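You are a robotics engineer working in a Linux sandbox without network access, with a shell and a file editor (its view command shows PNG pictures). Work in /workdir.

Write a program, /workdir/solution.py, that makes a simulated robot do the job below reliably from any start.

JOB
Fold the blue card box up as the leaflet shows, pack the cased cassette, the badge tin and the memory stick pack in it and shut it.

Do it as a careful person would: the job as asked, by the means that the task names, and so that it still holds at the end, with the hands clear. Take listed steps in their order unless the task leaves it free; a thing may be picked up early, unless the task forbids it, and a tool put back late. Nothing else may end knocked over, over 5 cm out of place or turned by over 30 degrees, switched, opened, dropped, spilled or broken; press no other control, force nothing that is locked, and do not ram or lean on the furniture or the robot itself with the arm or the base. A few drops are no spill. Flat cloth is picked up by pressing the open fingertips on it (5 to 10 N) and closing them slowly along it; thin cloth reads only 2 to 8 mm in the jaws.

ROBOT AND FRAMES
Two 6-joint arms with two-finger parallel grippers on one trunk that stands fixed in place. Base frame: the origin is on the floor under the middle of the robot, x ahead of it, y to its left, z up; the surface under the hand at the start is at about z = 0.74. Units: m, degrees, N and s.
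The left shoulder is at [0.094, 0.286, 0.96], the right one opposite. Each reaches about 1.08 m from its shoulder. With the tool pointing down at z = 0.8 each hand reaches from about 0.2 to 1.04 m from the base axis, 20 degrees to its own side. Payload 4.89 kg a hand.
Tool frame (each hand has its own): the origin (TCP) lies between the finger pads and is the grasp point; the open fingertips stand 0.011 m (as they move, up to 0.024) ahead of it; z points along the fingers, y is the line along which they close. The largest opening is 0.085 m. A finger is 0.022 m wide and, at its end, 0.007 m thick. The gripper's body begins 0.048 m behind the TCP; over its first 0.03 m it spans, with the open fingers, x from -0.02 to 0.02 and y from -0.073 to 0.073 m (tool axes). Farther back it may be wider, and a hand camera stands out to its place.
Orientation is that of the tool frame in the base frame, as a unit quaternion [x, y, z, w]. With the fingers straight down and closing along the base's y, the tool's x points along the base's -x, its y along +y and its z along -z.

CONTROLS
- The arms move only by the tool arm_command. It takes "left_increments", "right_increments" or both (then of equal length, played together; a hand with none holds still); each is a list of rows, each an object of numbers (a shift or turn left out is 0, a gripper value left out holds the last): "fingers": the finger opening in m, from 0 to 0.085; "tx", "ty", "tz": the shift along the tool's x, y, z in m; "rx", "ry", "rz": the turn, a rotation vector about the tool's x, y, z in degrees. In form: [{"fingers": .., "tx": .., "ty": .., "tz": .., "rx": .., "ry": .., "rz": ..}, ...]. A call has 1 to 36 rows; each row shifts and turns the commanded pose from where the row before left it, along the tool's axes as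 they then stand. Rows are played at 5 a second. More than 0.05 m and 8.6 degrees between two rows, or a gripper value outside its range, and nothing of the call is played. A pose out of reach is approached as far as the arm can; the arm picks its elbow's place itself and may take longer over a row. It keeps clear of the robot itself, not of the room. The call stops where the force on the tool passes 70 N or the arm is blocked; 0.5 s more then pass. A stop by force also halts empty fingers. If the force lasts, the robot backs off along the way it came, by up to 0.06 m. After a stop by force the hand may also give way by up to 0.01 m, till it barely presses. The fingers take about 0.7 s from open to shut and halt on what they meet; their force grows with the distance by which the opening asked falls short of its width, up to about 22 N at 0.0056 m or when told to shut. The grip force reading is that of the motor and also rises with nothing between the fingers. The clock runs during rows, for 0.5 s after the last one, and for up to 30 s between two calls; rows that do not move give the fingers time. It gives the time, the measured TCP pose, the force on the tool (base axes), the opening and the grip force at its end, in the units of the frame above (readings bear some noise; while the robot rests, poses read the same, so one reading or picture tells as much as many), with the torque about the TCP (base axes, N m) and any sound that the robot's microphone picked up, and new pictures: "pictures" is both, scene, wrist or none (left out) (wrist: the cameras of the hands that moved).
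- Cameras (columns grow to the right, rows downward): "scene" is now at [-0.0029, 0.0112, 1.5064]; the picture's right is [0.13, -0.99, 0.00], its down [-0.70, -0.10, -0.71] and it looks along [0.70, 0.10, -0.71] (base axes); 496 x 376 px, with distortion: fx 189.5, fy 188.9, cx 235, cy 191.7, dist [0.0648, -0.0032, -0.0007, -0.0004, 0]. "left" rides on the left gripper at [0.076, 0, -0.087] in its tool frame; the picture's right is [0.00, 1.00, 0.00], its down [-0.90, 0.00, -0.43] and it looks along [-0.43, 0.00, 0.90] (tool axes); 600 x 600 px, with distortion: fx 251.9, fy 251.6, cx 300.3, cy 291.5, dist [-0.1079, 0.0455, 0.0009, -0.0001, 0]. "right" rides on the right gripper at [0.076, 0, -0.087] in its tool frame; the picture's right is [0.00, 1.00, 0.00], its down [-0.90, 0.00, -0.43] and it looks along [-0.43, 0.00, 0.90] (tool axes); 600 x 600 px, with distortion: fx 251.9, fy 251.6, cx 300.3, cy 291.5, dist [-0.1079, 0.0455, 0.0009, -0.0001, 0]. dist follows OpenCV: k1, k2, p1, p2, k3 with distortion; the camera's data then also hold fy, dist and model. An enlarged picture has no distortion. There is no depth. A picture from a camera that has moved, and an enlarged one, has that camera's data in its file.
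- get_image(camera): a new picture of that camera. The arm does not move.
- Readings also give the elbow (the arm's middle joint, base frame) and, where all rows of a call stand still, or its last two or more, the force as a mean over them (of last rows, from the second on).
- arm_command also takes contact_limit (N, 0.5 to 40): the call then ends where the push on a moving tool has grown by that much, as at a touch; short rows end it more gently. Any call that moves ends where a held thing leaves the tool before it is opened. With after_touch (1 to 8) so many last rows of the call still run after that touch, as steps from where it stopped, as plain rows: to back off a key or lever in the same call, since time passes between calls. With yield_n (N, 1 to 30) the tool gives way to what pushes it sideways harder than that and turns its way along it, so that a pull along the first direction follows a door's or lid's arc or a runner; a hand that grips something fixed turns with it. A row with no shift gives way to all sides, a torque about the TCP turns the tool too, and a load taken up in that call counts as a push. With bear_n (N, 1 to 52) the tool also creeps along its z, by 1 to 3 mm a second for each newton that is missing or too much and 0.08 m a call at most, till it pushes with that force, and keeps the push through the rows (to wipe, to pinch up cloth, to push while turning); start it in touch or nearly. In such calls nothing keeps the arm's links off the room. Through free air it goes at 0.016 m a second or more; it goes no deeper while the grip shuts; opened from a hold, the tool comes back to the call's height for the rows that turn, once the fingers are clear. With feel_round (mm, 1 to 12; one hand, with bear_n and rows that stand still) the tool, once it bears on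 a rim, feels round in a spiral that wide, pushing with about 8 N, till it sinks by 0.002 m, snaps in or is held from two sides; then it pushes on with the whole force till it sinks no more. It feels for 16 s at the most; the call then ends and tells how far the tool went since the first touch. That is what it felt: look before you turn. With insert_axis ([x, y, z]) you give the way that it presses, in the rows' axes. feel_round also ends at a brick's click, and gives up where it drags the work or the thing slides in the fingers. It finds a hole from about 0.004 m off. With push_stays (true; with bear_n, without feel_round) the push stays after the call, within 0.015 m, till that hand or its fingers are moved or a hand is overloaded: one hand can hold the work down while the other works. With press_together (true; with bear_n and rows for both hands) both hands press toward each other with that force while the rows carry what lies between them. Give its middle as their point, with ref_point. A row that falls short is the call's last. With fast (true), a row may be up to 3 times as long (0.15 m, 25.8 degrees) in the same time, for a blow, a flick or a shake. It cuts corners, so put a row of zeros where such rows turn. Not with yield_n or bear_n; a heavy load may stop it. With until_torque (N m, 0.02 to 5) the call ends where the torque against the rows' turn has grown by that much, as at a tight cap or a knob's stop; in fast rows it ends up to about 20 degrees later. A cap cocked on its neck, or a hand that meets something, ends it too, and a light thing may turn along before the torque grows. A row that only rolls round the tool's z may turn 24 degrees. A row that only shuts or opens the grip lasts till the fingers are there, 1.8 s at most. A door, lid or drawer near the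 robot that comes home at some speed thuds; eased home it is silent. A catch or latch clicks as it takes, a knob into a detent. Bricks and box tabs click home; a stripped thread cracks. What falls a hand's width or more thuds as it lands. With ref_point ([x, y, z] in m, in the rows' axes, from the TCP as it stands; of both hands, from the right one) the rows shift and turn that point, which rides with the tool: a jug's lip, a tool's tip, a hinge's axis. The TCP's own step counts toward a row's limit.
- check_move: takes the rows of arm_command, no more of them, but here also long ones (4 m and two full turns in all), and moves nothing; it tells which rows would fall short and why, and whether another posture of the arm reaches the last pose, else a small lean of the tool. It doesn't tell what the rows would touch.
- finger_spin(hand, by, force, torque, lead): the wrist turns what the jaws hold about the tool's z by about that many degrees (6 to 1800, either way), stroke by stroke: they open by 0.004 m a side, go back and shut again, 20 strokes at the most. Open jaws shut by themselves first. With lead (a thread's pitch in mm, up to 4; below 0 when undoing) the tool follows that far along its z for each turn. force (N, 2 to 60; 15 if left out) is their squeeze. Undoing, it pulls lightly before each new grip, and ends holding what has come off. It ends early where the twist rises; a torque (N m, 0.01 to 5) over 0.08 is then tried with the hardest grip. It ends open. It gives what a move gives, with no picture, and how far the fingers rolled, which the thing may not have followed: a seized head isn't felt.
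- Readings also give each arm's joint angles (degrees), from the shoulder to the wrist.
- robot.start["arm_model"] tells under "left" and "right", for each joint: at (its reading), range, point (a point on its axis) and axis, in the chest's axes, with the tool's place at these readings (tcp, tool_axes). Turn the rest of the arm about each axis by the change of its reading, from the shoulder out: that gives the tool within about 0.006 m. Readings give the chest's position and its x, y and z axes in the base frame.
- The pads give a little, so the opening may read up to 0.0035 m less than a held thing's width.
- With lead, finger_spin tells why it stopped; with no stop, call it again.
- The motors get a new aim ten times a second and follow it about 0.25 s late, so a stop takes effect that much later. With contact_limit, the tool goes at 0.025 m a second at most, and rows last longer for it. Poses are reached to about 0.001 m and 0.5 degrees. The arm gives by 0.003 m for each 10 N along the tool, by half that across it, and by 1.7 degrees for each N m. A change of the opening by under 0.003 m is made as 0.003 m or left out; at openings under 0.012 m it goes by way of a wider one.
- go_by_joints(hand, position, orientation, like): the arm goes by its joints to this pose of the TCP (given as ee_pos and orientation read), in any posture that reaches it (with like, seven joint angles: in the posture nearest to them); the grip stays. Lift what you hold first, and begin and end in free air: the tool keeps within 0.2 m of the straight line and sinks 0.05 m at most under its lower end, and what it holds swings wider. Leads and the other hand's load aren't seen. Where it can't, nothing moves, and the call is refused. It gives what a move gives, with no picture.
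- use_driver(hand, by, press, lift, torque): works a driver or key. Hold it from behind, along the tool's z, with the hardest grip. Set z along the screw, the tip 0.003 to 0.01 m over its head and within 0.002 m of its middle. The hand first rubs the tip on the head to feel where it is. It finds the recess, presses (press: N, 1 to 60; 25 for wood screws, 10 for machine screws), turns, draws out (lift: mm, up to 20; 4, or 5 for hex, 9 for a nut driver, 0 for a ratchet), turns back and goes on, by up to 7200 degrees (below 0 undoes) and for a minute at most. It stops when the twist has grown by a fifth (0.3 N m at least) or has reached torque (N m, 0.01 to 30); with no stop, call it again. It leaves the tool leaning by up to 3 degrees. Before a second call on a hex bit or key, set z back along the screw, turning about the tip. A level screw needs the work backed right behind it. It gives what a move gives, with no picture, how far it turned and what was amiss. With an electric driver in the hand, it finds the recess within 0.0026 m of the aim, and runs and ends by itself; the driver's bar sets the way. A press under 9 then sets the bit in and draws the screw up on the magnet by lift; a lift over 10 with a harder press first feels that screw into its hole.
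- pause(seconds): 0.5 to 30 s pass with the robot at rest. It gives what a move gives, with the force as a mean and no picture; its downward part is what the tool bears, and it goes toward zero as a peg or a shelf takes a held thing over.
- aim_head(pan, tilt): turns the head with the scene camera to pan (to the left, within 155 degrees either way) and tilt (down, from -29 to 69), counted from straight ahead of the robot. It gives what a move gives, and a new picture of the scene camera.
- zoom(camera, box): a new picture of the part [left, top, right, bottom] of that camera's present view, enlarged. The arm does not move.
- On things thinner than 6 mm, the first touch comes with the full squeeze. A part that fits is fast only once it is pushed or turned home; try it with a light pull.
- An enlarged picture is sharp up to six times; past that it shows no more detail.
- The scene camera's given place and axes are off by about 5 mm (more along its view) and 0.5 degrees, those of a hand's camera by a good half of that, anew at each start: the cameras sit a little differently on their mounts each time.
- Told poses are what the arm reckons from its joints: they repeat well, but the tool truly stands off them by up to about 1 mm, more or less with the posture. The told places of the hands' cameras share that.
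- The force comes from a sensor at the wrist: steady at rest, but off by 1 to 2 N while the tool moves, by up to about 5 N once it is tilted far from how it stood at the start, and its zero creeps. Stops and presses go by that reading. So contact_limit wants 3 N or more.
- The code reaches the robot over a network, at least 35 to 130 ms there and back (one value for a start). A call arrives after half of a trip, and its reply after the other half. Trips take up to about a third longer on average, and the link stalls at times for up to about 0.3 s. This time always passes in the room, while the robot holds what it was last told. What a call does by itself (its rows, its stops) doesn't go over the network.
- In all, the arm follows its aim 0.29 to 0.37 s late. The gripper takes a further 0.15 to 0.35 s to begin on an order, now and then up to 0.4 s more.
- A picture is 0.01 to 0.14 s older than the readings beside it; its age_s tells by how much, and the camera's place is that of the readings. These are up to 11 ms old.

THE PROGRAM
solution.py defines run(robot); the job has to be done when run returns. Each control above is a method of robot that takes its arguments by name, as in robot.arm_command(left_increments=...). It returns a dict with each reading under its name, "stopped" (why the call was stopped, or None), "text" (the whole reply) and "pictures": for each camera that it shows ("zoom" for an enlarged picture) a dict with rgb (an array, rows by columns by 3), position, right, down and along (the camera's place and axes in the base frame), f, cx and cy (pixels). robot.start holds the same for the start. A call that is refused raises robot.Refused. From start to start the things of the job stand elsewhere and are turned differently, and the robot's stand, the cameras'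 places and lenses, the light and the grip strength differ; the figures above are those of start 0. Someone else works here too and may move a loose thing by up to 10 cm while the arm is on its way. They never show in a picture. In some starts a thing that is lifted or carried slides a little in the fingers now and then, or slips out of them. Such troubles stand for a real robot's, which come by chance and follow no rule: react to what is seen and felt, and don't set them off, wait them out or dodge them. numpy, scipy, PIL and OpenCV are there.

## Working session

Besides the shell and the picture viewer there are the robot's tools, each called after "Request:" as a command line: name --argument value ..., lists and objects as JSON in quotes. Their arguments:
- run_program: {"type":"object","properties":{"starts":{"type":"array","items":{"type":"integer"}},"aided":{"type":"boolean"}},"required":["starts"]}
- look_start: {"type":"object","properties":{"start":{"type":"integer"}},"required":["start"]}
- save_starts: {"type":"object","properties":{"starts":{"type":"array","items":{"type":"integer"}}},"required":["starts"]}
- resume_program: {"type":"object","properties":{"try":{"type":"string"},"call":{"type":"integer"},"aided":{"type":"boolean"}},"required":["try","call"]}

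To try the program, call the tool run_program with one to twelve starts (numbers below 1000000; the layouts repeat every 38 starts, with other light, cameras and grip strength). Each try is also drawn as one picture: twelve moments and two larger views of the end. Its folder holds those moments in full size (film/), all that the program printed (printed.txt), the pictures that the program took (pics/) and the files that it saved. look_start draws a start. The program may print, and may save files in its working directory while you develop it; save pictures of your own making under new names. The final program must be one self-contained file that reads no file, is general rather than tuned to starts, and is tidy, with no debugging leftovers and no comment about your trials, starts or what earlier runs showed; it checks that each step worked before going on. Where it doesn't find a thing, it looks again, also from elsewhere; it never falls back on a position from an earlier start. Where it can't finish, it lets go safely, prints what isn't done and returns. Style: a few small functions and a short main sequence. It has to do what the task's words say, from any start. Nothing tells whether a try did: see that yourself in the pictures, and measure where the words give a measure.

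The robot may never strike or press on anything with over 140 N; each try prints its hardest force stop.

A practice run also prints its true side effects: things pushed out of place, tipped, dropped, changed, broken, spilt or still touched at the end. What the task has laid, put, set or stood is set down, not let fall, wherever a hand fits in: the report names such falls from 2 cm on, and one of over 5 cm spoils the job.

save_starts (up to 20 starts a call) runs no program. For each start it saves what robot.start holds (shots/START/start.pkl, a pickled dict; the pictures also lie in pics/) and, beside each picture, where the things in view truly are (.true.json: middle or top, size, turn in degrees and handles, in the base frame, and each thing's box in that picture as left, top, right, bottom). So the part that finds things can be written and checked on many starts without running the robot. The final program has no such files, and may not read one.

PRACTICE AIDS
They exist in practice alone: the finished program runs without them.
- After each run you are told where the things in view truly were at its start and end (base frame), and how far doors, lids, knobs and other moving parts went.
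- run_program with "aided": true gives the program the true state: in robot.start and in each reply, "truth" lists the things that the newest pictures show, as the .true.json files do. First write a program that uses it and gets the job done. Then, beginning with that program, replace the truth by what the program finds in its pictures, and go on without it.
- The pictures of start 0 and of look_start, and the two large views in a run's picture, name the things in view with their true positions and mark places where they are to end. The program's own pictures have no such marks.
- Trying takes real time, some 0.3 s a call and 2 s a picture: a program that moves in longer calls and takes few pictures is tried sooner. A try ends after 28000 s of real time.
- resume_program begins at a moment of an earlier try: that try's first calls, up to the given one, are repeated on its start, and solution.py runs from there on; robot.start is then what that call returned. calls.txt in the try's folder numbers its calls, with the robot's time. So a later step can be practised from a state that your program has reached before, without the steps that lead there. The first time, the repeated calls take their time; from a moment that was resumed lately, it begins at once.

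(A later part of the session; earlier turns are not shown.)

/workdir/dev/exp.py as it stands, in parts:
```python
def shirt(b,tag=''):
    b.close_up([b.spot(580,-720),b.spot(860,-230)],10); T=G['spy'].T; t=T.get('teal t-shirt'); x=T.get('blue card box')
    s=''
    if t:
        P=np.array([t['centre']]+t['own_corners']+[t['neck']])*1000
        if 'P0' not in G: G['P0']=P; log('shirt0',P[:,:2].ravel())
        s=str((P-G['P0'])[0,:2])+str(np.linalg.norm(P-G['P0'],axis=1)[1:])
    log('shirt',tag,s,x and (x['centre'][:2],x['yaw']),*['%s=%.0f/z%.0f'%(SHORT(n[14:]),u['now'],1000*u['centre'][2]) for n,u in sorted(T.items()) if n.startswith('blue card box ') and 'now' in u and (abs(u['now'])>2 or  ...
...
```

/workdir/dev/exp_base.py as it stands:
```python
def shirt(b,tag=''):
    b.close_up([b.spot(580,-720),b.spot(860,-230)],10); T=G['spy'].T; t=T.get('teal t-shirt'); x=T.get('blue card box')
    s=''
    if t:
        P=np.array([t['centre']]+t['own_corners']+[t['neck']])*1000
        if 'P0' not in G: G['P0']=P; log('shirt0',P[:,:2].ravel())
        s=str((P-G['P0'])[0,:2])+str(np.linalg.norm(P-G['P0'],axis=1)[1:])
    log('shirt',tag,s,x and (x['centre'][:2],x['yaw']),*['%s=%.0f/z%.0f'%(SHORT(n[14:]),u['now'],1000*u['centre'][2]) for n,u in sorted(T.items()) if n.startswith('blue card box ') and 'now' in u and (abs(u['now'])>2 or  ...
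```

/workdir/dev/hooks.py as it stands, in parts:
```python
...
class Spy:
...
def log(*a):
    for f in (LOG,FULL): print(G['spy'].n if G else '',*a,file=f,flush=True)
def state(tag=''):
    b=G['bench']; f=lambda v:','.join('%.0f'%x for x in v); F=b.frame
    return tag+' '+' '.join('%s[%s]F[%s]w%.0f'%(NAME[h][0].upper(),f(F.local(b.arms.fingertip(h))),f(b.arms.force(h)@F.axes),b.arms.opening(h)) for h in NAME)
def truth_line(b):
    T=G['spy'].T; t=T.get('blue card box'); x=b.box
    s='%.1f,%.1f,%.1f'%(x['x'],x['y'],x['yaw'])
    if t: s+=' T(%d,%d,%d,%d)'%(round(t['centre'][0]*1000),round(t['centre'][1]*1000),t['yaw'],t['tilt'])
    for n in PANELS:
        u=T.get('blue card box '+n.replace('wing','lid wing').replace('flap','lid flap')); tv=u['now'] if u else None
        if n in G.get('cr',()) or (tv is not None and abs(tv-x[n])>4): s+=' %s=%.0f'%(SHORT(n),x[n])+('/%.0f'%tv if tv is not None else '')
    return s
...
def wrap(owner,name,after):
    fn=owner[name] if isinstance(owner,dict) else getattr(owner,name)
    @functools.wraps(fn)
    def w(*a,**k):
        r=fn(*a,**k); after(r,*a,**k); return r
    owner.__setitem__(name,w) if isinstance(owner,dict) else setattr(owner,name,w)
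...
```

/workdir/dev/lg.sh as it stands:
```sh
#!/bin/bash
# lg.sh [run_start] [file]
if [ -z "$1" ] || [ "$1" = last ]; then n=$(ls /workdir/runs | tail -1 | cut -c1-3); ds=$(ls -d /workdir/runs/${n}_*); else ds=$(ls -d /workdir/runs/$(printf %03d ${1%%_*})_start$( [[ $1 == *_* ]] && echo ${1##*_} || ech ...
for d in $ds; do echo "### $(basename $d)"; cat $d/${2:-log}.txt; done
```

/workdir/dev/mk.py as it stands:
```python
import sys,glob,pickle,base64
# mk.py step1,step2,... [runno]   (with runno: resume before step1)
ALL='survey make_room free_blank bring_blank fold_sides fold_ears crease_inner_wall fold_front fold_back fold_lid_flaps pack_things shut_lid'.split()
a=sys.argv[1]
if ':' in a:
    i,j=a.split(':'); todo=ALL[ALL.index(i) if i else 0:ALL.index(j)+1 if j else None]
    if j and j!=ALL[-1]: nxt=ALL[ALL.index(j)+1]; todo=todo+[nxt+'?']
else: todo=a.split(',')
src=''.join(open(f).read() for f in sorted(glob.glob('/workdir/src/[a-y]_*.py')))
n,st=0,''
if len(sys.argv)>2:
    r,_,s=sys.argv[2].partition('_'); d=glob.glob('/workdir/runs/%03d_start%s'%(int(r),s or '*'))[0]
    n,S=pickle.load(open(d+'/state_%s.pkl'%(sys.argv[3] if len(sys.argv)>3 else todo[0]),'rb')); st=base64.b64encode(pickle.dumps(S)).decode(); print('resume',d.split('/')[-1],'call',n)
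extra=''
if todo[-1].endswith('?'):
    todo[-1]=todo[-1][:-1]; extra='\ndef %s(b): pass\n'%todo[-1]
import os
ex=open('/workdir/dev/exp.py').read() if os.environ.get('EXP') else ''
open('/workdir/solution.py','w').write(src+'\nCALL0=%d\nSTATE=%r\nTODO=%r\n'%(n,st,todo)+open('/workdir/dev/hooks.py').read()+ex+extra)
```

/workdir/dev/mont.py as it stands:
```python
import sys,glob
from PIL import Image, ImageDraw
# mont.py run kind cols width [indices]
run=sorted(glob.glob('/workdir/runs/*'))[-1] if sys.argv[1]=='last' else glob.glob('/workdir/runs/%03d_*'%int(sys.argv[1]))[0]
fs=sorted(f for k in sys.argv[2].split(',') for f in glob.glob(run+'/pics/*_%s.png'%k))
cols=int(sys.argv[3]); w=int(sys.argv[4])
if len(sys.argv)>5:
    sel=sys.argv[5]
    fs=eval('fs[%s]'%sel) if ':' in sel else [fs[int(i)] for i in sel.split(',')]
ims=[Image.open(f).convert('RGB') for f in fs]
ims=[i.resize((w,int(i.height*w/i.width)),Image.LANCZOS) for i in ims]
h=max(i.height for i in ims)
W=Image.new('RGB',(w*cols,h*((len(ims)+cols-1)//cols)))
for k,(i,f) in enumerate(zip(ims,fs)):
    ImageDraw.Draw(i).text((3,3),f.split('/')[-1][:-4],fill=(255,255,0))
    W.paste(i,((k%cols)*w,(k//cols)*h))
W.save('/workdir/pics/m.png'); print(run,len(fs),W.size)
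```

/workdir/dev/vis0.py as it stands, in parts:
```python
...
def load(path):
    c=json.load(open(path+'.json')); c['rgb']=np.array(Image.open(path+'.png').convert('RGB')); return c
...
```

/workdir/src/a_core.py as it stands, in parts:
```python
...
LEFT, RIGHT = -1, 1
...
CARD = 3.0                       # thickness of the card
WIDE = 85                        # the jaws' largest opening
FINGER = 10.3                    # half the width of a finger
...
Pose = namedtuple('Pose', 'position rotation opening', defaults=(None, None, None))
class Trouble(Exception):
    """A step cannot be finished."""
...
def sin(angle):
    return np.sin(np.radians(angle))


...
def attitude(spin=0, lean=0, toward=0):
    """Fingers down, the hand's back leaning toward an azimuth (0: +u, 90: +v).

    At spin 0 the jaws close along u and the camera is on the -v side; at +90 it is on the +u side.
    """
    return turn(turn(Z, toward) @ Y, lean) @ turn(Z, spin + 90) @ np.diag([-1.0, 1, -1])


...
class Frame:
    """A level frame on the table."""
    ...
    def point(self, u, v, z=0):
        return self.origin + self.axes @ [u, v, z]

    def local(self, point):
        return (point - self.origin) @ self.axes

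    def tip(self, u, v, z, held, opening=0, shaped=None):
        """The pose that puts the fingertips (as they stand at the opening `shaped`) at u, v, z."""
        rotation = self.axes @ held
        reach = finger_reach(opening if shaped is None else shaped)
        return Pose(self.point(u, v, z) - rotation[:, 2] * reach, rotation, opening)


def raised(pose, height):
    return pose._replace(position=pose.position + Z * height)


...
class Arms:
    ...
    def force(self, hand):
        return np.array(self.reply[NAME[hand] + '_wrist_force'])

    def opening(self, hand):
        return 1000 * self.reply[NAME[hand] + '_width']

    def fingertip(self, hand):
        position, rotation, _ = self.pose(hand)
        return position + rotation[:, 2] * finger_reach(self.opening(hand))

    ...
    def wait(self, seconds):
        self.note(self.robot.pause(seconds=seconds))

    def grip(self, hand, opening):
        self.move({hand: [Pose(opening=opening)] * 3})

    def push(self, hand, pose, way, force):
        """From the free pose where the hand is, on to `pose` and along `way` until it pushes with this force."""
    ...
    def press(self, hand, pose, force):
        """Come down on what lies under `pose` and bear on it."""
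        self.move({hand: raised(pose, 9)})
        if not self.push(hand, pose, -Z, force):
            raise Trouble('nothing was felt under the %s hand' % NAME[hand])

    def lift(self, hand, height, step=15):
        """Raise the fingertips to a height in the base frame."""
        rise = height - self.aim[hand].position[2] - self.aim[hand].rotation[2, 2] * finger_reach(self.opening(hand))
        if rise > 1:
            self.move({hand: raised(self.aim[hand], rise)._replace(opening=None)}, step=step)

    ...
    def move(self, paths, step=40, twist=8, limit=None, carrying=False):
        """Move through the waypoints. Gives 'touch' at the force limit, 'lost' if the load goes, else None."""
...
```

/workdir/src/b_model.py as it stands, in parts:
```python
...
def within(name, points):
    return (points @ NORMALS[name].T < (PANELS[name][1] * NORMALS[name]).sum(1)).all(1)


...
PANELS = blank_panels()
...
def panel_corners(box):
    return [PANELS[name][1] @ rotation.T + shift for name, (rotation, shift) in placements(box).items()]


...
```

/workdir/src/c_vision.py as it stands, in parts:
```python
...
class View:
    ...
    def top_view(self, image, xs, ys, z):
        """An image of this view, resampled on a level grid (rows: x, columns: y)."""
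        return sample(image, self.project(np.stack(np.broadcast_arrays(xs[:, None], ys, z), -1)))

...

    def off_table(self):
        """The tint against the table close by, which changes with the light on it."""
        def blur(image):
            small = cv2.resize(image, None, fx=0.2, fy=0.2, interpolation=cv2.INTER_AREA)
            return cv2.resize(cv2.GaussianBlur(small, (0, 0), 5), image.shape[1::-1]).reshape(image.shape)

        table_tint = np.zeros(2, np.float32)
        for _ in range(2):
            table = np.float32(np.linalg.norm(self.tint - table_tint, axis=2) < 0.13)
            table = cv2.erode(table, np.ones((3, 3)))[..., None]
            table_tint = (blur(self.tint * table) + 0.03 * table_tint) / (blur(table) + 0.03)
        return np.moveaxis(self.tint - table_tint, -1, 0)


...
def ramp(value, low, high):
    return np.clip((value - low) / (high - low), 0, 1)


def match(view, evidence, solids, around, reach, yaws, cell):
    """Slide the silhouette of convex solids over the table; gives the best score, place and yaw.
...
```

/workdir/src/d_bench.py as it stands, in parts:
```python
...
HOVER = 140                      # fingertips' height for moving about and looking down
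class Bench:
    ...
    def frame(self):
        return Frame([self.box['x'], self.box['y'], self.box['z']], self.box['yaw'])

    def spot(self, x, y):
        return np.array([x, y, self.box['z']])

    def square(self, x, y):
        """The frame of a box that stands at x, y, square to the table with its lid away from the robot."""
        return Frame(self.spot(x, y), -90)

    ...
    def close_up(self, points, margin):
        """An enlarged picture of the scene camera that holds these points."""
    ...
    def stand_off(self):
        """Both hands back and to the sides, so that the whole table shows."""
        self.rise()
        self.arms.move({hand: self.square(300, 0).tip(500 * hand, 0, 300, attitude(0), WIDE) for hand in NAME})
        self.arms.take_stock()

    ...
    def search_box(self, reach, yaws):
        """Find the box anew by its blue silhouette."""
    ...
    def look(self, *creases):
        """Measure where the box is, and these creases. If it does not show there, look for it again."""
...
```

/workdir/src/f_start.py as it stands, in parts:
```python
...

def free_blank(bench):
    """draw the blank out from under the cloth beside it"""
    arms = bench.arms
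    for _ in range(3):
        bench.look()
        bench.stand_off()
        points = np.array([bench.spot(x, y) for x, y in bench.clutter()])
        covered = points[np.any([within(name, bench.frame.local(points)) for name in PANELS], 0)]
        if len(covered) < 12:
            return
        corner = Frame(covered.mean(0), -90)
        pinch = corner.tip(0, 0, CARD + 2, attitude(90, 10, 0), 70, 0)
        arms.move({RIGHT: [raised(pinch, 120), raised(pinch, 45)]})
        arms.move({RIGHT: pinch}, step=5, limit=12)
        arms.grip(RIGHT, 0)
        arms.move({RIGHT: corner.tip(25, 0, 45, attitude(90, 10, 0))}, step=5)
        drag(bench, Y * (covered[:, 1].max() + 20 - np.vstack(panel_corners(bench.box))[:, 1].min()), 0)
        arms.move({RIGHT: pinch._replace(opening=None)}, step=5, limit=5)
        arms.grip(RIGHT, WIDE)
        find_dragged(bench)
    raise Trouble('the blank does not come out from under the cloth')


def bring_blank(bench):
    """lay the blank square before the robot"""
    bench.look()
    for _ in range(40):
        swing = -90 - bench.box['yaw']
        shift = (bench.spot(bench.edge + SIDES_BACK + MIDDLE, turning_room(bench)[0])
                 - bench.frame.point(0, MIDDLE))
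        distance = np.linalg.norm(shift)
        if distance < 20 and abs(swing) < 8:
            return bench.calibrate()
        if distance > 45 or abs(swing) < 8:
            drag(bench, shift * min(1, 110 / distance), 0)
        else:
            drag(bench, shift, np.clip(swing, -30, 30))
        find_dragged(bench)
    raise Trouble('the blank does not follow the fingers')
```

Request:
resume_program --try "048_start47" --call 111 --aided true

```text
start 47: the program ran to its end; ended at 246 s after 12 calls; force stops 1, the hardest at 70 N; side effects: set box lid is still touched; picture: runs/061_start47/film.png
truly, at the start (base frame, m): blue card box middle [0.646, -0.172, 0.742], turned 162.0 degrees; cased cassette middle [0.687, 0.114, 0.775], turned -18.0 degrees; blue card box inside top [0.645, -0.174, 0.744], turned 162.0 degrees; badge tin middle [0.476, 0.132, 0.749], turned -93.0 degrees; memory stick pack middle [0.803, 0.103, 0.748], turned 52.0 degrees; cover nut middle [0.654, 0.39, 0.855], turned -90.0 degrees; head cover middle [0.654, 0.39, 0.827], turned -90.0 degrees; tape echo mix knob middle [0.6, 0.306, 0.778], turned to 135.0 degrees (shut 0.0, open 270.0); tape echo repeat knob middle [0.6, 0.348, 0.778], turned to 135.0 degrees (shut 0.0, open 270.0); tape echo middle [0.689, 0.39, 0.8], turned -90.0 degrees; tape echo time knob middle [0.6, 0.39, 0.778], turned to 135.0 degrees (shut 0.0, open 270.0); blue card box left lid wing middle [0.687, -0.393, 0.743], turned to -0.0 degrees (shut 90.0, open 0.0); teal t-shirt middle [0.674, -0.508, 0.767], its own corners (two of the hem, then the upper outer ends) [[0.62, -0.531, 0.746], [0.646, -0.484, 0.742], [0.684, -0.541, 0.741], [0.672, -0.361, 0.748]], the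 middle of its top edge [0.715, -0.47, 0.742], 20% lying open; blue card box lid middle [0.585, -0.356, 0.743], turned to -0.0 degrees (shut 90.0, open 0.0); blue card box left back ear middle [0.727, -0.303, 0.743], turned to -0.0 degrees (shut 90.0, open 0.0); blue card box back wall middle [0.614, -0.266, 0.743], turned to 0.1 degrees (shut 90.0, open 0.0)
truly, at the end (base frame, m): blue card box middle [0.648, -0.118, 0.742], turned 161.0 degrees; cased cassette middle [0.488, 0.382, 0.775], turned 0.0 degrees; blue card box inside top [0.647, -0.12, 0.743], turned 161.0 degrees; badge tin middle [0.488, 0.291, 0.749], turned -101.0 degrees; memory stick pack middle [0.489, 0.201, 0.748], turned 0.0 degrees; blue card box lid middle [0.586, -0.301, 0.743], turned to 1.1 degrees (shut 90.0, open 0.0); blue card box lid flap middle [0.557, -0.386, 0.745], turned to 1.1 degrees (shut 90.0, open 0.0); blue card box left lid wing middle [0.688, -0.339, 0.743], turned to 1.5 degrees (shut 90.0, open 0.0); blue card box back wall middle [0.616, -0.212, 0.741], turned to -0.0 degrees (shut 90.0, open 0.0); blue card box right lid wing middle [0.482, -0.269, 0.743], turned to 1.4 degrees (shut 90.0, open 0.0); blue card box left back ear middle [0.729, -0.25, 0.742], turned to 1.2 degrees (shut 90.0, open 0.0); blue card box right back ear middle [0.504, -0.173, 0.742], turned to 0.6 degrees (shut 90.0, open 0.0); teal t-shirt middle [0.669, -0.491, 0.764], its own corners (two of the hem, then the upper outer ends) [[0.617, -0.527, 0.745], [0.647, -0.482, 0.742], [0.684, -0.541, 0.741], [0.678, -0.317, 0.75]], the middle of its top edge [0.714, -0.464, 0.742], 24% lying open; blue card box left side middle [0.761, -0.156, 0.742], turned to 0.2 degrees (shut 90.0, open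 0.0); blue card box right side middle [0.535, -0.08, 0.742], turned to 0.5 degrees (shut 90.0, open 0.0); blue card box front wall middle [0.68, -0.024, 0.742], turned to -0.0 degrees (shut 90.0, open 0.0)
truly, parts that move: tape echo mix knob turns from 0 (shut) to 270 (open) degrees: 135 at the start, 135 to 135 on the way, 135 at the end; tape echo repeat knob turns from 0 (shut) to 270 (open) degrees: 135 at the start, 135 to 135 on the way, 135 at the end; tape echo time knob turns from 0 (shut) to 270 (open) degrees: 135 at the start, 135 to 135 on the way, 135 at the end; blue card box left lid wing turns from 90 (shut) to 0 (open) degrees: -0 at the start, -0 to 1.5 on the way, 1.5 at the end; blue card box lid turns from 90 (shut) to 0 (open) degrees: -0 at the start, -0 to 1.1 on the way, 1.1 at the end; blue card box left back ear turns from 90 (shut) to 0 (open) degrees: -0 at the start, -0 to 1.2 on the way, 1.2 at the end; blue card box back wall turns from 90 (shut) to 0 (open) degrees: 0.1 at the start, -0.1 to 0.8 on the way, -0 at the end; blue card box right front ear turns from 90 (shut) to 0 (open) degrees: 0.2 at the start, 0.2 to 0.2 on the way, 0.2 at the end
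FAILED in exp Trouble('an arm was stopped: stopped in row 9 (left hand): the force on the tool passed its limit at 70 N (the readings are from after the stop); the commanded pose is now the measured one')
```

```bash
cd /workdir; dev/lg.sh; python3 dev/mont.py last zoom 3 400 -6:
```

```text
### 061_start47
111 == exp t=0
113 look 0.72 644.9,-172.3,-198.4 T(646,-172,162,0)
115 shirt   ([0.646, -0.172], 162.0) lf=-0/z745
123   STOP stopped in row 9 (left hand): the force on the tool passed its limit at 70 N (the readings
123 FAILED Traceback (most recent call last):
  File "solution.py", line 1461, in run
    try: st(b)
         ~~^^^
  File "solution.py", line 1481, in exp
    arms.move({LEFT:Pose(arms.aim[LEFT].position+Y*70)},step=8); log(state('predrag')); shirt(bench)
    ~~~~~~~~~^^^^^^^^^^^^^^^^^^^^^^^^^^^^^^^^^^^^^^^^^^^^^^^^^^
  File "solution.py", line 1431, in w
    r=fn(*a,**k); after(r,*a,**k); return r
  File "solution.py", line 209, in move
    raise Trouble('an arm was stopped: ' + stop)
<run_path>.Trouble: an arm was stopped: stopped in row 9 (left hand): the force on the tool passed its limit at 70 N (the readings are from after the stop); the commanded pose is now the measured one

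/workdir/runs/061_start47 2 (1200, 302)
```

View /workdir/pics/m.png

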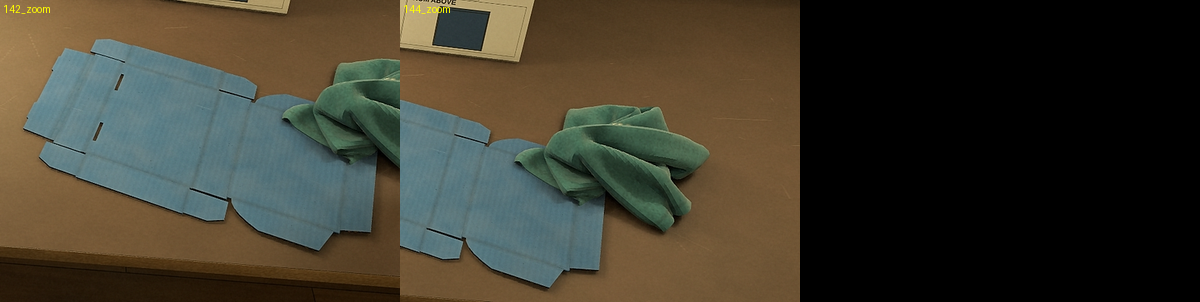

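```bash
cd /workdir; python3 - <<'E'
s=open('src/c_vision.py').read()
s=s.replace('''    def off_table(self):''','''    def teal(self):
        redder, bluer = np.moveaxis(self.tint, -1, 0)
        return ramp(-redder, 0.35, 0.5) * ramp(bluer, 0.3, 0.2)

    def off_table(self):''')
open('src/c_vision.py','w').write(s)
s=open('src/f_start.py').read()
i=s.index('def free_blank'); j=s.index('def bring_blank')
s=s[:i]+'''def cloth_on_blank(bench):
    """Points of the blank, 2 mm apart, on which the shirt lies."""
    view = bench.close_up(panel_corners(bench.box), 25)
    xs, ys = (bench.frame.origin[:2] + np.arange(-330, 330, 2)[:, None]).T
    teal = cv2.morphologyEx(np.uint8(view.top_view(view.teal(), xs, ys, bench.box['z']) > 0.5),
                            cv2.MORPH_OPEN, np.ones((2, 2)))
    points = np.array([bench.spot(xs[i], ys[j]) for i, j in np.argwhere(teal)]).reshape(-1, 3)
    return points[np.any([within(name, bench.frame.local(points)) for name in PANELS], 0)]


def pull_cloth(bench, place):
    """Pinch the cloth at a place and draw it along the table, straight away from the left hand."""
    arms, (x, y, _) = bench.arms, place - bench.arms.fingertip(LEFT)
    line, held = Frame(place, np.degrees(np.arctan2(y, x))), attitude(90, 5, 0)
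    arms.move({RIGHT: [line.tip(0, 0, z, held, 70, 0) for z in (HOVER, 55)]})
    zero = arms.force(RIGHT)
    arms.move({RIGHT: line.tip(0, 0, 1, held, 70, 0)}, step=5)
    arms.grip(RIGHT, 0)
    for u in range(10, 121, 10):
        arms.move({RIGHT: line.tip(u, 0, 11, held)}, step=2)
        if arms.opening(RIGHT) < 1 or np.linalg.norm(arms.force(RIGHT) - zero) > 42:
            break
    arms.grip(RIGHT, 50)
    arms.lift(RIGHT, bench.box['z'] + HOVER)
    arms.move({RIGHT: bench.square(300, 0).tip(500, 0, 300, attitude(0), WIDE)})


def free_blank(bench):
    """draw the blank out from under the shirt beside it"""
    arms = bench.arms
    bench.look()
    bench.stand_off()
    covered = cloth_on_blank(bench)
    if len(covered) < 8:
        return
    home = covered[:, 1].max()
    hold = bench.square(*bench.frame.point(0, -20)[:2]).tip(0, 0, CARD + FINGER * sin(20), attitude(-90, 20, 180), WIDE)
    arms.move({LEFT: raised(hold, 90)})
    arms.press(LEFT, hold, 52)
    for _ in range(9):
        shift, before = home + 65 - covered[:, 1].max(), len(covered)
        if shift > 15:
            arms.move({LEFT: Pose(arms.aim[LEFT].position + Y * shift)}, step=8)
            bench.box['y'] += shift
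        else:
            pull_cloth(bench, covered.mean(0))
        bench.search_box(60, bench.box['yaw'] + np.arange(-16, 17, 1))
        covered = cloth_on_blank(bench)
        if len(covered) < 8:
            arms.move({LEFT: raised(arms.aim[LEFT], 22)}, step=4)
            return
    raise Trouble('the blank does not come out from under the shirt')


'''+s[j:]
open('src/f_start.py','w').write(s)
E
cp dev/exp_base.py dev/exp.py; cat >> dev/exp.py <<'E'
def _c(r,b):
    log('covered',len(r),len(r) and (r.mean(0)[:2],r[:,1].max(),b.frame.local(r.mean(0))[:2]),truth_line(b),state()); shirt(b)
wrap(globals(),'cloth_on_blank',_c)
def exp(bench):
    free_blank(bench); bench.stand_off(); bench.arms.wait(3); shirt(bench)
E
cat > dev/pl.sh <<'E'
#!/bin/bash
# compact log of pulls
cd /workdir; for d in $(ls -d runs/$(ls runs | tail -1 | cut -c1-3)_*); do echo $d; python3 - $d <<'P'
import sys,re
out=''
for l in open(sys.argv[1]+'/full.txt'):
    m=re.match(r'\d+ pull_cloth:\d+ L\[.*?\]F\[(.*?)\]w\d+ R\[.*?\]F\[(.*?)\]w(\d+)',l)
    if m:
        f=[float(x) for x in m[2].split(',')]; out+=' %.0f/%s'%(sum(x*x for x in f)**.5,m[3]); continue
    if re.match(r'\d+ \w+:\d+ ',l): continue
    if out: print('   pull',out); out=''
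    if 'held thing' not in l: print(l.rstrip().replace('array','').replace('np.float64','')[:210])
P
done
E
chmod +x dev/pl.sh; EXP=1 python3 dev/mk.py exp 48_47 bring_blank
```

```text
resume 048_start47 call 111
```

Request:
resume_program --try "048_start47" --call 111 --aided true

```text
start 47: the program ran to its end; ended at 245 s after 14 calls; force stops 1, the hardest at 70 N; side effects: set box is still touched; picture: runs/062_start47/film.png
truly, at the start (base frame, m): blue card box middle [0.646, -0.172, 0.742], turned 162.0 degrees; cased cassette middle [0.687, 0.114, 0.775], turned -18.0 degrees; blue card box inside top [0.645, -0.174, 0.744], turned 162.0 degrees; badge tin middle [0.476, 0.132, 0.749], turned -93.0 degrees; memory stick pack middle [0.803, 0.103, 0.748], turned 52.0 degrees; cover nut middle [0.654, 0.39, 0.855], turned -90.0 degrees; head cover middle [0.654, 0.39, 0.827], turned -90.0 degrees; tape echo mix knob middle [0.6, 0.306, 0.778], turned to 135.0 degrees (shut 0.0, open 270.0); tape echo repeat knob middle [0.6, 0.348, 0.778], turned to 135.0 degrees (shut 0.0, open 270.0); tape echo middle [0.689, 0.39, 0.8], turned -90.0 degrees; tape echo time knob middle [0.6, 0.39, 0.778], turned to 135.0 degrees (shut 0.0, open 270.0); blue card box left lid wing middle [0.687, -0.393, 0.743], turned to -0.0 degrees (shut 90.0, open 0.0); teal t-shirt middle [0.674, -0.508, 0.767], its own corners (two of the hem, then the upper outer ends) [[0.62, -0.531, 0.746], [0.646, -0.484, 0.742], [0.684, -0.541, 0.741], [0.672, -0.361, 0.748]], the middle of its top edge [0.715, -0.47, 0.742], 20% lying open; blue card box lid middle [0.585, -0.356, 0.743], turned to -0.0 degrees (shut 90.0, open 0.0); blue card box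 left back ear middle [0.727, -0.303, 0.743], turned to -0.0 degrees (shut 90.0, open 0.0); blue card box back wall middle [0.614, -0.266, 0.743], turned to 0.1 degrees (shut 90.0, open 0.0)
truly, at the end (base frame, m): blue card box middle [0.647, -0.17, 0.741], turned 162.0 degrees; cased cassette middle [0.488, 0.382, 0.775], turned 0.0 degrees; blue card box inside top [0.646, -0.172, 0.743], turned 162.0 degrees; badge tin middle [0.488, 0.291, 0.749], turned -101.0 degrees; memory stick pack middle [0.489, 0.201, 0.748], turned 0.0 degrees; blue card box front wall middle [0.678, -0.076, 0.742], turned to 0.4 degrees (shut 90.0, open 0.0); blue card box wall top middle [0.686, -0.051, 0.742], turned to 0.0 degrees (shut 90.0, open 0.0); blue card box right side middle [0.534, -0.132, 0.742], turned to 0.2 degrees (shut 90.0, open 0.0); blue card box left side middle [0.76, -0.208, 0.742], turned to 0.2 degrees (shut 90.0, open 0.0); blue card box back wall middle [0.615, -0.264, 0.742], turned to 0.8 degrees (shut 90.0, open 0.0); blue card box inner wall middle [0.694, -0.027, 0.742], turned to 0.0 degrees (shut 90.0, open 0.0); blue card box right front ear middle [0.566, -0.036, 0.742], turned to 0.2 degrees (shut 90.0, open 0.0); blue card box right back ear middle [0.503, -0.226, 0.742], turned to 0.3 degrees (shut 90.0, open 0.0); blue card box left back ear middle [0.728, -0.301, 0.742], turned to 0.2 degrees (shut 90.0, open 0.0); blue card box lid middle [0.585, -0.353, 0.743], turned to 0.1 degrees (shut 90.0, open 0.0); blue card box right lid wing middle [0.481, -0.321, 0.743], turned to -0.0 degrees (shut 90.0, open 0.0)
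truly, parts that move: tape echo mix knob turns from 0 (shut) to 270 (open) degrees: 135 at the start, 135 to 135 on the way, 135 at the end; tape echo repeat knob turns from 0 (shut) to 270 (open) degrees: 135 at the start, 135 to 135 on the way, 135 at the end; tape echo time knob turns from 0 (shut) to 270 (open) degrees: 135 at the start, 135 to 135 on the way, 135 at the end; blue card box left lid wing turns from 90 (shut) to 0 (open) degrees: -0 at the start, -0 to -0 on the way, -0 at the end; blue card box lid turns from 90 (shut) to 0 (open) degrees: -0 at the start, -0 to 0.1 on the way, 0.1 at the end; blue card box left back ear turns from 90 (shut) to 0 (open) degrees: -0 at the start, -0 to 0.2 on the way, 0.2 at the end; blue card box back wall turns from 90 (shut) to 0 (open) degrees: 0.1 at the start, 0.1 to 0.8 on the way, 0.8 at the end; blue card box right front ear turns from 90 (shut) to 0 (open) degrees: 0.2 at the start, 0.2 to 0.2 on the way, 0.2 at the end
FAILED in exp Trouble('an arm was stopped: stopped in row 4 (left hand): the force on the tool passed its limit at 70 N (the readings are from after the stop); the commanded pose is now the measured one')
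```

```bash
cd /workdir; dev/pl.sh; python3 - <<'E'
open('/workdir/dev/sh.py','w').write('''import glob,json,sys
from PIL import Image, ImageDraw
run=sorted(glob.glob('/workdir/runs/*'))[-1] if len(sys.argv)<2 else glob.glob('/workdir/runs/%s'%sys.argv[1])[0]
fs=sorted(glob.glob(run+'/pics/*_zoom.png')); f0=json.load(open(fs[-1][:-4]+'.json'))['f']
fs=[f for f in fs if abs(json.load(open(f[:-4]+'.json'))['f']/f0-1)<0.03][-12:]
W=Image.new('RGB',(1400,265*((len(fs)+3)//4)))
for k,f in enumerate(fs):
    i=Image.open(f).convert('RGB').resize((350,265),Image.LANCZOS); ImageDraw.Draw(i).text((3,3),f[-12:-9],fill=(255,255,0)); W.paste(i,((k%4)*350,(k//4)*265))
W.save('/workdir/pics/m.png')
''')
E
python3 dev/sh.py
```

```text
runs/062_start47
111 == exp t=0
113 look 0.72 644.9,-172.3,-198.4 T(646,-172,162,0)
115 covered 1583 (([ 653.3, -420.1]), (-362.284443668186), ([-86.1, 232.6])) 644.9,-172.3,-198.4 T(646,-172,162,0)  L[538,-531,299]F[-0,-0,0]w85 R[224,419,300]F[-0,-0,-0]w85
116 shirt   ([0.646, -0.172], 162.0) lf=-0/z745
125   STOP stopped in row 4 (left hand): the force on the tool passed its limit at 70 N (the readings
125 FAILED   File "solution.py", line 1513, in exp
    free_blank(bench); bench.stand_off(); bench.arms.wait(3); shirt(bench)
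    ~~~~~~~~~~^^^^^^^
  File "solution.py", line 943, in free_blank
    arms.move({LEFT: Pose(arms.aim[LEFT].position + Y * shift)}, step=8)
    ~~~~~~~~~^^^^^^^^^^^^^^^^^^^^^^^^^^^^^^^^^^^^^^^^^^^^^^^^^^^^^^^^^^^
  File "solution.py", line 1466, in w
    r=fn(*a,**k); after(r,*a,**k); return r
  File "solution.py", line 209, in move
    raise Trouble('an arm was stopped: ' + stop)
<run_path>.Trouble: an arm was stopped: stopped in row 4 (left hand): the force on the tool passed its limit at 70 N (the readings are from after the stop); the commanded pose is now the measured one
```

View /workdir/pics/m.png

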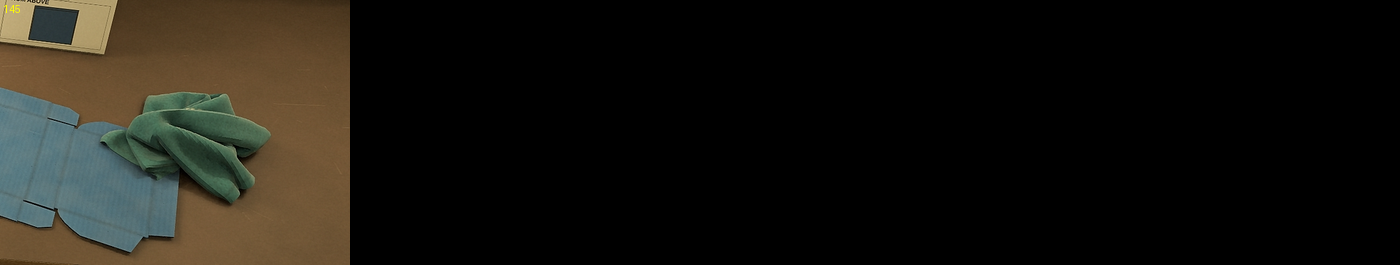

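```bash
cd /workdir; python3 - <<'E'
s=open('src/f_start.py').read()
s=s.replace("""    arms.press(LEFT, hold, 52)
""","""    arms.press(LEFT, hold, 14)
""")
s=s.replace("""    arms.grip(RIGHT, 0)
    for u in""","""    arms.grip(RIGHT, 0)
    light = arms.aim[LEFT]
    arms.push(LEFT, light, -Z, 40)
    for u in""")
s=s.replace("""    arms.grip(RIGHT, 50)
    arms.lift(RIGHT, bench.box['z'] + HOVER)
""","""    arms.grip(RIGHT, 50)
    arms.lift(RIGHT, bench.box['z'] + HOVER)
    arms.move({LEFT: light}, step=4)
""")
s=s.replace("raised(arms.aim[LEFT], 22)","raised(arms.aim[LEFT], 12)")
open('src/f_start.py','w').write(s)
E
EXP=1 python3 dev/mk.py exp 48_47 bring_blank
```

```text
resume 048_start47 call 111
```

Request:
resume_program --try "048_start47" --call 111 --aided true

```text
start 47: the program ran to its end; ended at 283 s after 37 calls; force stops 1, the hardest at 70 N; side effects: set box front is still touched; picture: runs/063_start47/film.png
truly, at the start (base frame, m): blue card box middle [0.646, -0.172, 0.742], turned 162.0 degrees; cased cassette middle [0.687, 0.114, 0.775], turned -18.0 degrees; blue card box inside top [0.645, -0.174, 0.744], turned 162.0 degrees; badge tin middle [0.476, 0.132, 0.749], turned -93.0 degrees; memory stick pack middle [0.803, 0.103, 0.748], turned 52.0 degrees; cover nut middle [0.654, 0.39, 0.855], turned -90.0 degrees; head cover middle [0.654, 0.39, 0.827], turned -90.0 degrees; tape echo mix knob middle [0.6, 0.306, 0.778], turned to 135.0 degrees (shut 0.0, open 270.0); tape echo repeat knob middle [0.6, 0.348, 0.778], turned to 135.0 degrees (shut 0.0, open 270.0); tape echo middle [0.689, 0.39, 0.8], turned -90.0 degrees; tape echo time knob middle [0.6, 0.39, 0.778], turned to 135.0 degrees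 (shut 0.0, open 270.0); blue card box left lid wing middle [0.687, -0.393, 0.743], turned to -0.0 degrees (shut 90.0, open 0.0); teal t-shirt middle [0.674, -0.508, 0.767], its own corners (two of the hem, then the upper outer ends) [[0.62, -0.531, 0.746], [0.646, -0.484, 0.742], [0.684, -0.541, 0.741], [0.672, -0.361, 0.748]], the middle of its top edge [0.715, -0.47, 0.742], 20% lying open; blue card box lid middle [0.585, -0.356, 0.743], turned to -0.0 degrees (shut 90.0, open 0.0); blue card box left back ear middle [0.727, -0.303, 0.743], turned to -0.0 degrees (shut 90.0, open 0.0); blue card box back wall middle [0.614, -0.266, 0.743], turned to 0.1 degrees (shut 90.0, open 0.0)
truly, at the end (base frame, m): blue card box middle [0.644, -0.157, 0.742], turned 160.0 degrees; cased cassette middle [0.488, 0.382, 0.775], turned 0.0 degrees; blue card box inside top [0.643, -0.159, 0.743], turned 160.0 degrees; badge tin middle [0.488, 0.291, 0.749], turned -101.0 degrees; memory stick pack middle [0.489, 0.201, 0.748], turned 0.0 degrees; blue card box front wall middle [0.678, -0.064, 0.742], turned to 0.2 degrees (shut 90.0, open 0.0); blue card box wall top middle [0.687, -0.04, 0.742], turned to 1.4 degrees (shut 90.0, open 0.0); blue card box inner wall middle [0.695, -0.016, 0.743], turned to 1.1 degrees (shut 90.0, open 0.0); blue card box right front ear middle [0.567, -0.021, 0.742], turned to 0.8 degrees (shut 90.0, open 0.0); teal t-shirt middle [0.652, -0.522, 0.762], its own corners (two of the hem, then the upper outer ends) [[0.608, -0.552, 0.745], [0.641, -0.5, 0.741], [0.684, -0.546, 0.741], [0.656, -0.389, 0.762]], the middle of its top edge [0.689, -0.468, 0.742], 24% lying open; blue card box left lid wing middle [0.679, -0.379, 0.748], turned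 to -0.4 degrees (shut 90.0, open 0.0); blue card box right side middle [0.532, -0.116, 0.742], turned to 0.5 degrees (shut 90.0, open 0.0); blue card box left front ear middle [0.79, -0.102, 0.742], turned to 0.8 degrees (shut 90.0, open 0.0); blue card box lid flap middle [0.547, -0.423, 0.754], turned to -1.1 degrees (shut 90.0, open 0.0); blue card box left side middle [0.756, -0.198, 0.742], turned to 0.2 degrees (shut 90.0, open 0.0); blue card box lid middle [0.578, -0.339, 0.748], turned to 1.3 degrees (shut 90.0, open 0.0)
truly, parts that move: tape echo mix knob turns from 0 (shut) to 270 (open) degrees: 135 at the start, 135 to 135 on the way, 135 at the end; tape echo repeat knob turns from 0 (shut) to 270 (open) degrees: 135 at the start, 135 to 135 on the way, 135 at the end; tape echo time knob turns from 0 (shut) to 270 (open) degrees: 135 at the start, 135 to 135 on the way, 135 at the end; blue card box left lid wing turns from 90 (shut) to 0 (open) degrees: -0 at the start, -2.2 to 1.2 on the way, -0.4 at the end; blue card box lid turns from 90 (shut) to 0 (open) degrees: -0 at the start, -1.2 to 1.3 on the way, 1.3 at the end; blue card box left back ear turns from 90 (shut) to 0 (open) degrees: -0 at the start, -0 to -0 on the way, 0 at the end; blue card box back wall turns from 90 (shut) to 0 (open) degrees: 0.1 at the start, 0.1 to 2.5 on the way, 2.5 at the end; blue card box right front ear turns from 90 (shut) to 0 (open) degrees: 0.2 at the start, 0.2 to 0.8 on the way, 0.8 at the end
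FAILED in exp Trouble('an arm was stopped: stopped in row 8 (left hand): the force on the tool passed its limit at 70 N (the readings are from after the stop); the commanded pose is now the measured one')
```

```bash
cd /workdir; dev/pl.sh; python3 dev/sh.py
```

```text
runs/063_start47
111 == exp t=0
113 look 0.72 645.0,-172.4,-198.4 T(646,-172,162,0)
115 covered 1580 (([ 653.2, -420.2]), (-362.37167853499477), ([-86. , 232.6])) 645.0,-172.4,-198.4 T(646,-172,162,0)  L[540,-529,297]F[-0,0,0]w85 R[225,421,300]F[-0,-0,-0]w85
116 shirt   ([0.646, -0.172], 162.0) lf=-0/z745
123 covered 1568 (([ 656. , -377.9]), (-321.37167853499477), ([-82.8, 240.8])) 649.0,-123.4,-197.4 T(647,-126,162,0)  L[6,-35,6]F[-2,4,11]w87 R[221,465,300]F[-0,-0,-0]w85
124 shirt   ([0.647, -0.126], 162.0)
127 covered 1550 (([ 656.6, -361.7]), (-305.37167853499477), ([-83.3, 240.4])) 649.0,-107.4,-197.4 T(647,-109,162,0)  L[9,-43,7]F[-2,4,12]w87 R[216,480,300]F[-0,-0,-0]w85
128 shirt   ([0.647, -0.109], 162.0)
   pull  1/70 1/70 6/3 14/3 1/2 4/2 9/2 17/2 27/2 33/2 40/2 38/2 46/2
148   STOP stopped in row 8 (left hand): the force on the tool passed its limit at 70 N (the readings
148 FAILED ", line 926, in pull_cloth
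    arms.lift(RIGHT, bench.box['z'] + HOVER)
    ~~~~~~~~~^^^^^^^^^^^^^^^^^^^^^^^^^^^^^^^
  File "solution.py", line 153, in lift
    self.move({hand: raised(self.aim[hand], rise)._replace(opening=None)}, step=step)
    ~~~~~~~~~^^^^^^^^^^^^^^^^^^^^^^^^^^^^^^^^^^^^^^^^^^^^^^^^^^^^^^^^^^^^^^^^^^^^^^^^
  File "solution.py", line 1469, in w
    r=fn(*a,**k); after(r,*a,**k); return r
  File "solution.py", line 209, in move
    raise Trouble('an arm was stopped: ' + stop)
<run_path>.Trouble: an arm was stopped: stopped in row 8 (left hand): the force on the tool passed its limit at 70 N (the readings are from after the stop); the commanded pose is now the measured one
```

View /workdir/pics/m.png

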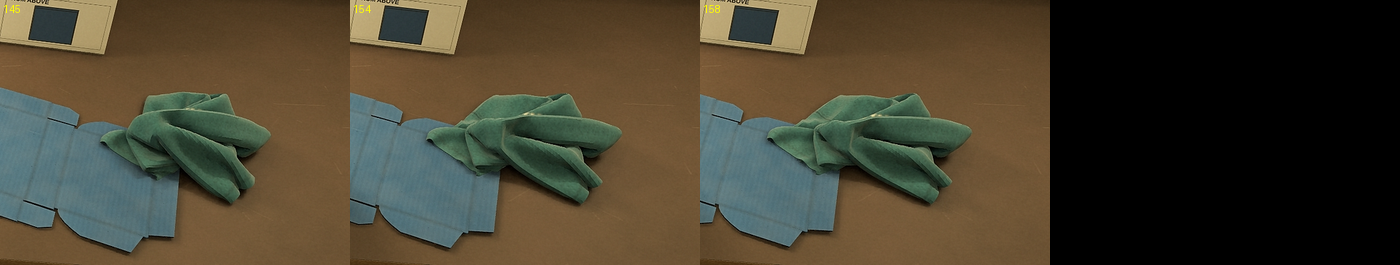

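```bash
cd /workdir; cp dev/exp_base.py dev/exp.py; cat >> dev/exp.py <<'E'
def safe(f,*a,**k):
    try: return f(*a,**k)
    except Trouble as e: log('TROUBLE',str(e)[:70],state())
def exp(bench):
    arms=bench.arms
    bench.look(); bench.stand_off(); shirt(bench)
    c=bench.square(*bench.frame.point(-15,212)[:2])
    hold=c.tip(0,0,CARD+5,attitude(-90,35,255),0)
    arms.move({LEFT:raised(hold,60)})
    arms.press(LEFT,hold,14)
    arms.move({LEFT:Pose(arms.aim[LEFT].position+Y*70)},step=8); log(state('predrag')); shirt(bench)
    t=G['spy'].T['teal t-shirt']; tip=np.array(t['own_corners'][3])*1000; log('tip',tip)
    held=attitude(180,15,90)
    c=bench.square(tip[0]-3,tip[1]-20)
    at=lambda u,z,o=None:c.tip(u,0,z,held,o,0)
    arms.move({RIGHT: [at(0,130,55), at(0,55)]})
    arms.move({RIGHT: at(0,CARD+1)}, step=5)
    arms.grip(RIGHT, 0); log(state('pinched')); shirt(bench)
    safe(arms.push,LEFT,arms.aim[LEFT],-Z,36)
    for z in range(14,171,7):
        r=safe(arms.move,{RIGHT: at(0.25*z, z)}, step=2)
        log(state('up%d'%z))
        if np.linalg.norm(arms.force(RIGHT))>50 or np.linalg.norm(arms.force(LEFT))>65 or arms.opening(RIGHT)<0.7: break
        if z%35==0: shirt(bench)
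    shirt(bench)
    arms.move({RIGHT: at(65,30)},step=8); arms.grip(RIGHT,WIDE); arms.lift(RIGHT,870)
    arms.move({LEFT:raised(arms.aim[LEFT],20)},step=2); bench.stand_off(); shirt(bench)
E
EXP=1 python3 dev/mk.py exp 48_47 bring_blank
```

```text
resume 048_start47 call 111
```

Request:
resume_program --try "048_start47" --call 111 --aided true

```text
start 47: the program ran to its end; ended at 295 s after 38 calls; force stops 0; side effects: none; picture: runs/064_start47/film.png
truly, at the start (base frame, m): blue card box middle [0.646, -0.172, 0.742], turned 162.0 degrees; cased cassette middle [0.687, 0.114, 0.775], turned -18.0 degrees; blue card box inside top [0.645, -0.174, 0.744], turned 162.0 degrees; badge tin middle [0.476, 0.132, 0.749], turned -93.0 degrees; memory stick pack middle [0.803, 0.103, 0.748], turned 52.0 degrees; cover nut middle [0.654, 0.39, 0.855], turned -90.0 degrees; head cover middle [0.654, 0.39, 0.827], turned -90.0 degrees; tape echo mix knob middle [0.6, 0.306, 0.778], turned to 135.0 degrees (shut 0.0, open 270.0); tape echo repeat knob middle [0.6, 0.348, 0.778], turned to 135.0 degrees (shut 0.0, open 270.0); tape echo middle [0.689, 0.39, 0.8], turned -90.0 degrees; tape echo time knob middle [0.6, 0.39, 0.778], turned to 135.0 degrees (shut 0.0, open 270.0); blue card box left lid wing middle [0.687, -0.393, 0.743], turned to -0.0 degrees (shut 90.0, open 0.0); teal t-shirt middle [0.674, -0.508, 0.767], its own corners (two of the hem, then the upper outer ends) [[0.62, -0.531, 0.746], [0.646, -0.484, 0.742], [0.684, -0.541, 0.741], [0.672, -0.361, 0.748]], the middle of its top edge [0.715, -0.47, 0.742], 20% lying open; blue card box lid middle [0.585, -0.356, 0.743], turned to -0.0 degrees (shut 90.0, open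 0.0); blue card box left back ear middle [0.727, -0.303, 0.743], turned to -0.0 degrees (shut 90.0, open 0.0); blue card box back wall middle [0.614, -0.266, 0.743], turned to 0.1 degrees (shut 90.0, open 0.0)
truly, at the end (base frame, m): blue card box middle [0.64, -0.102, 0.742], turned 164.0 degrees; cased cassette middle [0.488, 0.382, 0.775], turned 0.0 degrees; blue card box inside top [0.64, -0.103, 0.743], turned 164.0 degrees; badge tin middle [0.488, 0.291, 0.749], turned -101.0 degrees; memory stick pack middle [0.489, 0.201, 0.748], turned 0.0 degrees; cover nut middle [0.654, 0.39, 0.855], turned -90.0 degrees; tape echo time knob middle [0.6, 0.39, 0.778], turned to 135.0 degrees (shut 0.0, open 270.0); blue card box lid flap middle [0.56, -0.373, 0.744], turned to 0.5 degrees (shut 90.0, open 0.0); cracked pinch roller middle [0.59, 0.58, 0.747], turned -90.0 degrees; head cover middle [0.654, 0.39, 0.827], turned -90.0 degrees; tape echo repeat knob middle [0.6, 0.348, 0.778], turned to 135.0 degrees (shut 0.0, open 270.0); blue card box right lid wing middle [0.48, -0.259, 0.743], turned to 1.1 degrees (shut 90.0, open 0.0); tape echo mix knob middle [0.6, 0.306, 0.778], turned to 135.0 degrees (shut 0.0, open 270.0)
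truly, parts that move: tape echo mix knob turns from 0 (shut) to 270 (open) degrees: 135 at the start, 135 to 135 on the way, 135 at the end; tape echo repeat knob turns from 0 (shut) to 270 (open) degrees: 135 at the start, 135 to 135 on the way, 135 at the end; tape echo time knob turns from 0 (shut) to 270 (open) degrees: 135 at the start, 135 to 135 on the way, 135 at the end; blue card box left lid wing turns from 90 (shut) to 0 (open) degrees: -0 at the start, -0.9 to 1.7 on the way, 0.6 at the end; blue card box lid turns from 90 (shut) to 0 (open) degrees: -0 at the start, -2.4 to 1 on the way, 0.1 at the end; blue card box left back ear turns from 90 (shut) to 0 (open) degrees: -0 at the start, -0 to 1 on the way, 0.8 at the end; blue card box back wall turns from 90 (shut) to 0 (open) degrees: 0.1 at the start, -0.2 to 1.8 on the way, 0.3 at the end; blue card box right front ear turns from 90 (shut) to 0 (open) degrees: 0.2 at the start, 0.2 to 0.2 on the way, 0.2 at the end
```

```bash
cd /workdir; dev/pl.sh; python3 dev/sh.py
```

```text
runs/064_start47
111 == exp t=0
113 look 0.72 644.9,-172.3,-198.4 T(646,-172,162,0)
115 shirt   ([0.646, -0.172], 162.0) lf=-0/z745
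122 predrag L[7,146,6]F[-3,4,12]w0 R[224,419,301]F[-1,0,-0]w85
123 shirt0 [ 667. -485.  617. -523.  642. -482.  684. -539.  669. -304.  705. -447.]
123 shirt  [0. 0.][0. 0. 0. 0. 0.] ([0.659, -0.11], 158.0) lf=2/z744
123 tip [ 669. -304.  752.]
126 pinched L[7,145,7]F[-3,-0,12]w0 R[-68,141,9]F[0,4,12]w3
127 shirt  [0. 2.][ 0.   0.   0.  24.5  2.2] ([0.659, -0.107], 158.0) lf=1/z744
131 up14 L[5,142,5]F[-1,-9,41]w0 R[-67,145,15]F[-1,5,1]w3
132 up21 L[5,142,5]F[3,-11,48]w0 R[-67,146,20]F[0,6,-4]w3
133 up28 L[5,142,6]F[-5,-8,35]w0 R[-67,149,25]F[-1,7,-10]w3
134 up35 L[5,142,5]F[2,-11,42]w0 R[-67,151,30]F[-0,7,-14]w3
135 shirt  [1. 3.][ 0.   1.   0.  35.6  4.1] ([0.646, -0.1], 163.0) lbe=1/z744
136 up42 L[4,142,5]F[5,-11,49]w0 R[-68,152,37]F[-0,5,-14]w2
137 up49 L[4,142,6]F[1,-10,41]w0 R[-67,154,43]F[0,6,-19]w2
138 up56 L[4,142,6]F[-5,-8,39]w0 R[-68,155,49]F[-1,5,-20]w2
139 up63 L[4,143,6]F[-1,-10,44]w0 R[-68,157,55]F[-1,5,-24]w2
141 up70 L[4,144,5]F[3,-10,39]w0 R[-73,154,70]F[-0,0,-0]w0
142 shirt  [0. 3.][ 0.   1.   0.  36.9  4.1] ([0.642, -0.1], 164.0)
149 shirt   ([0.64, -0.102], 164.0) lf=0/z744
149 done t=295
```

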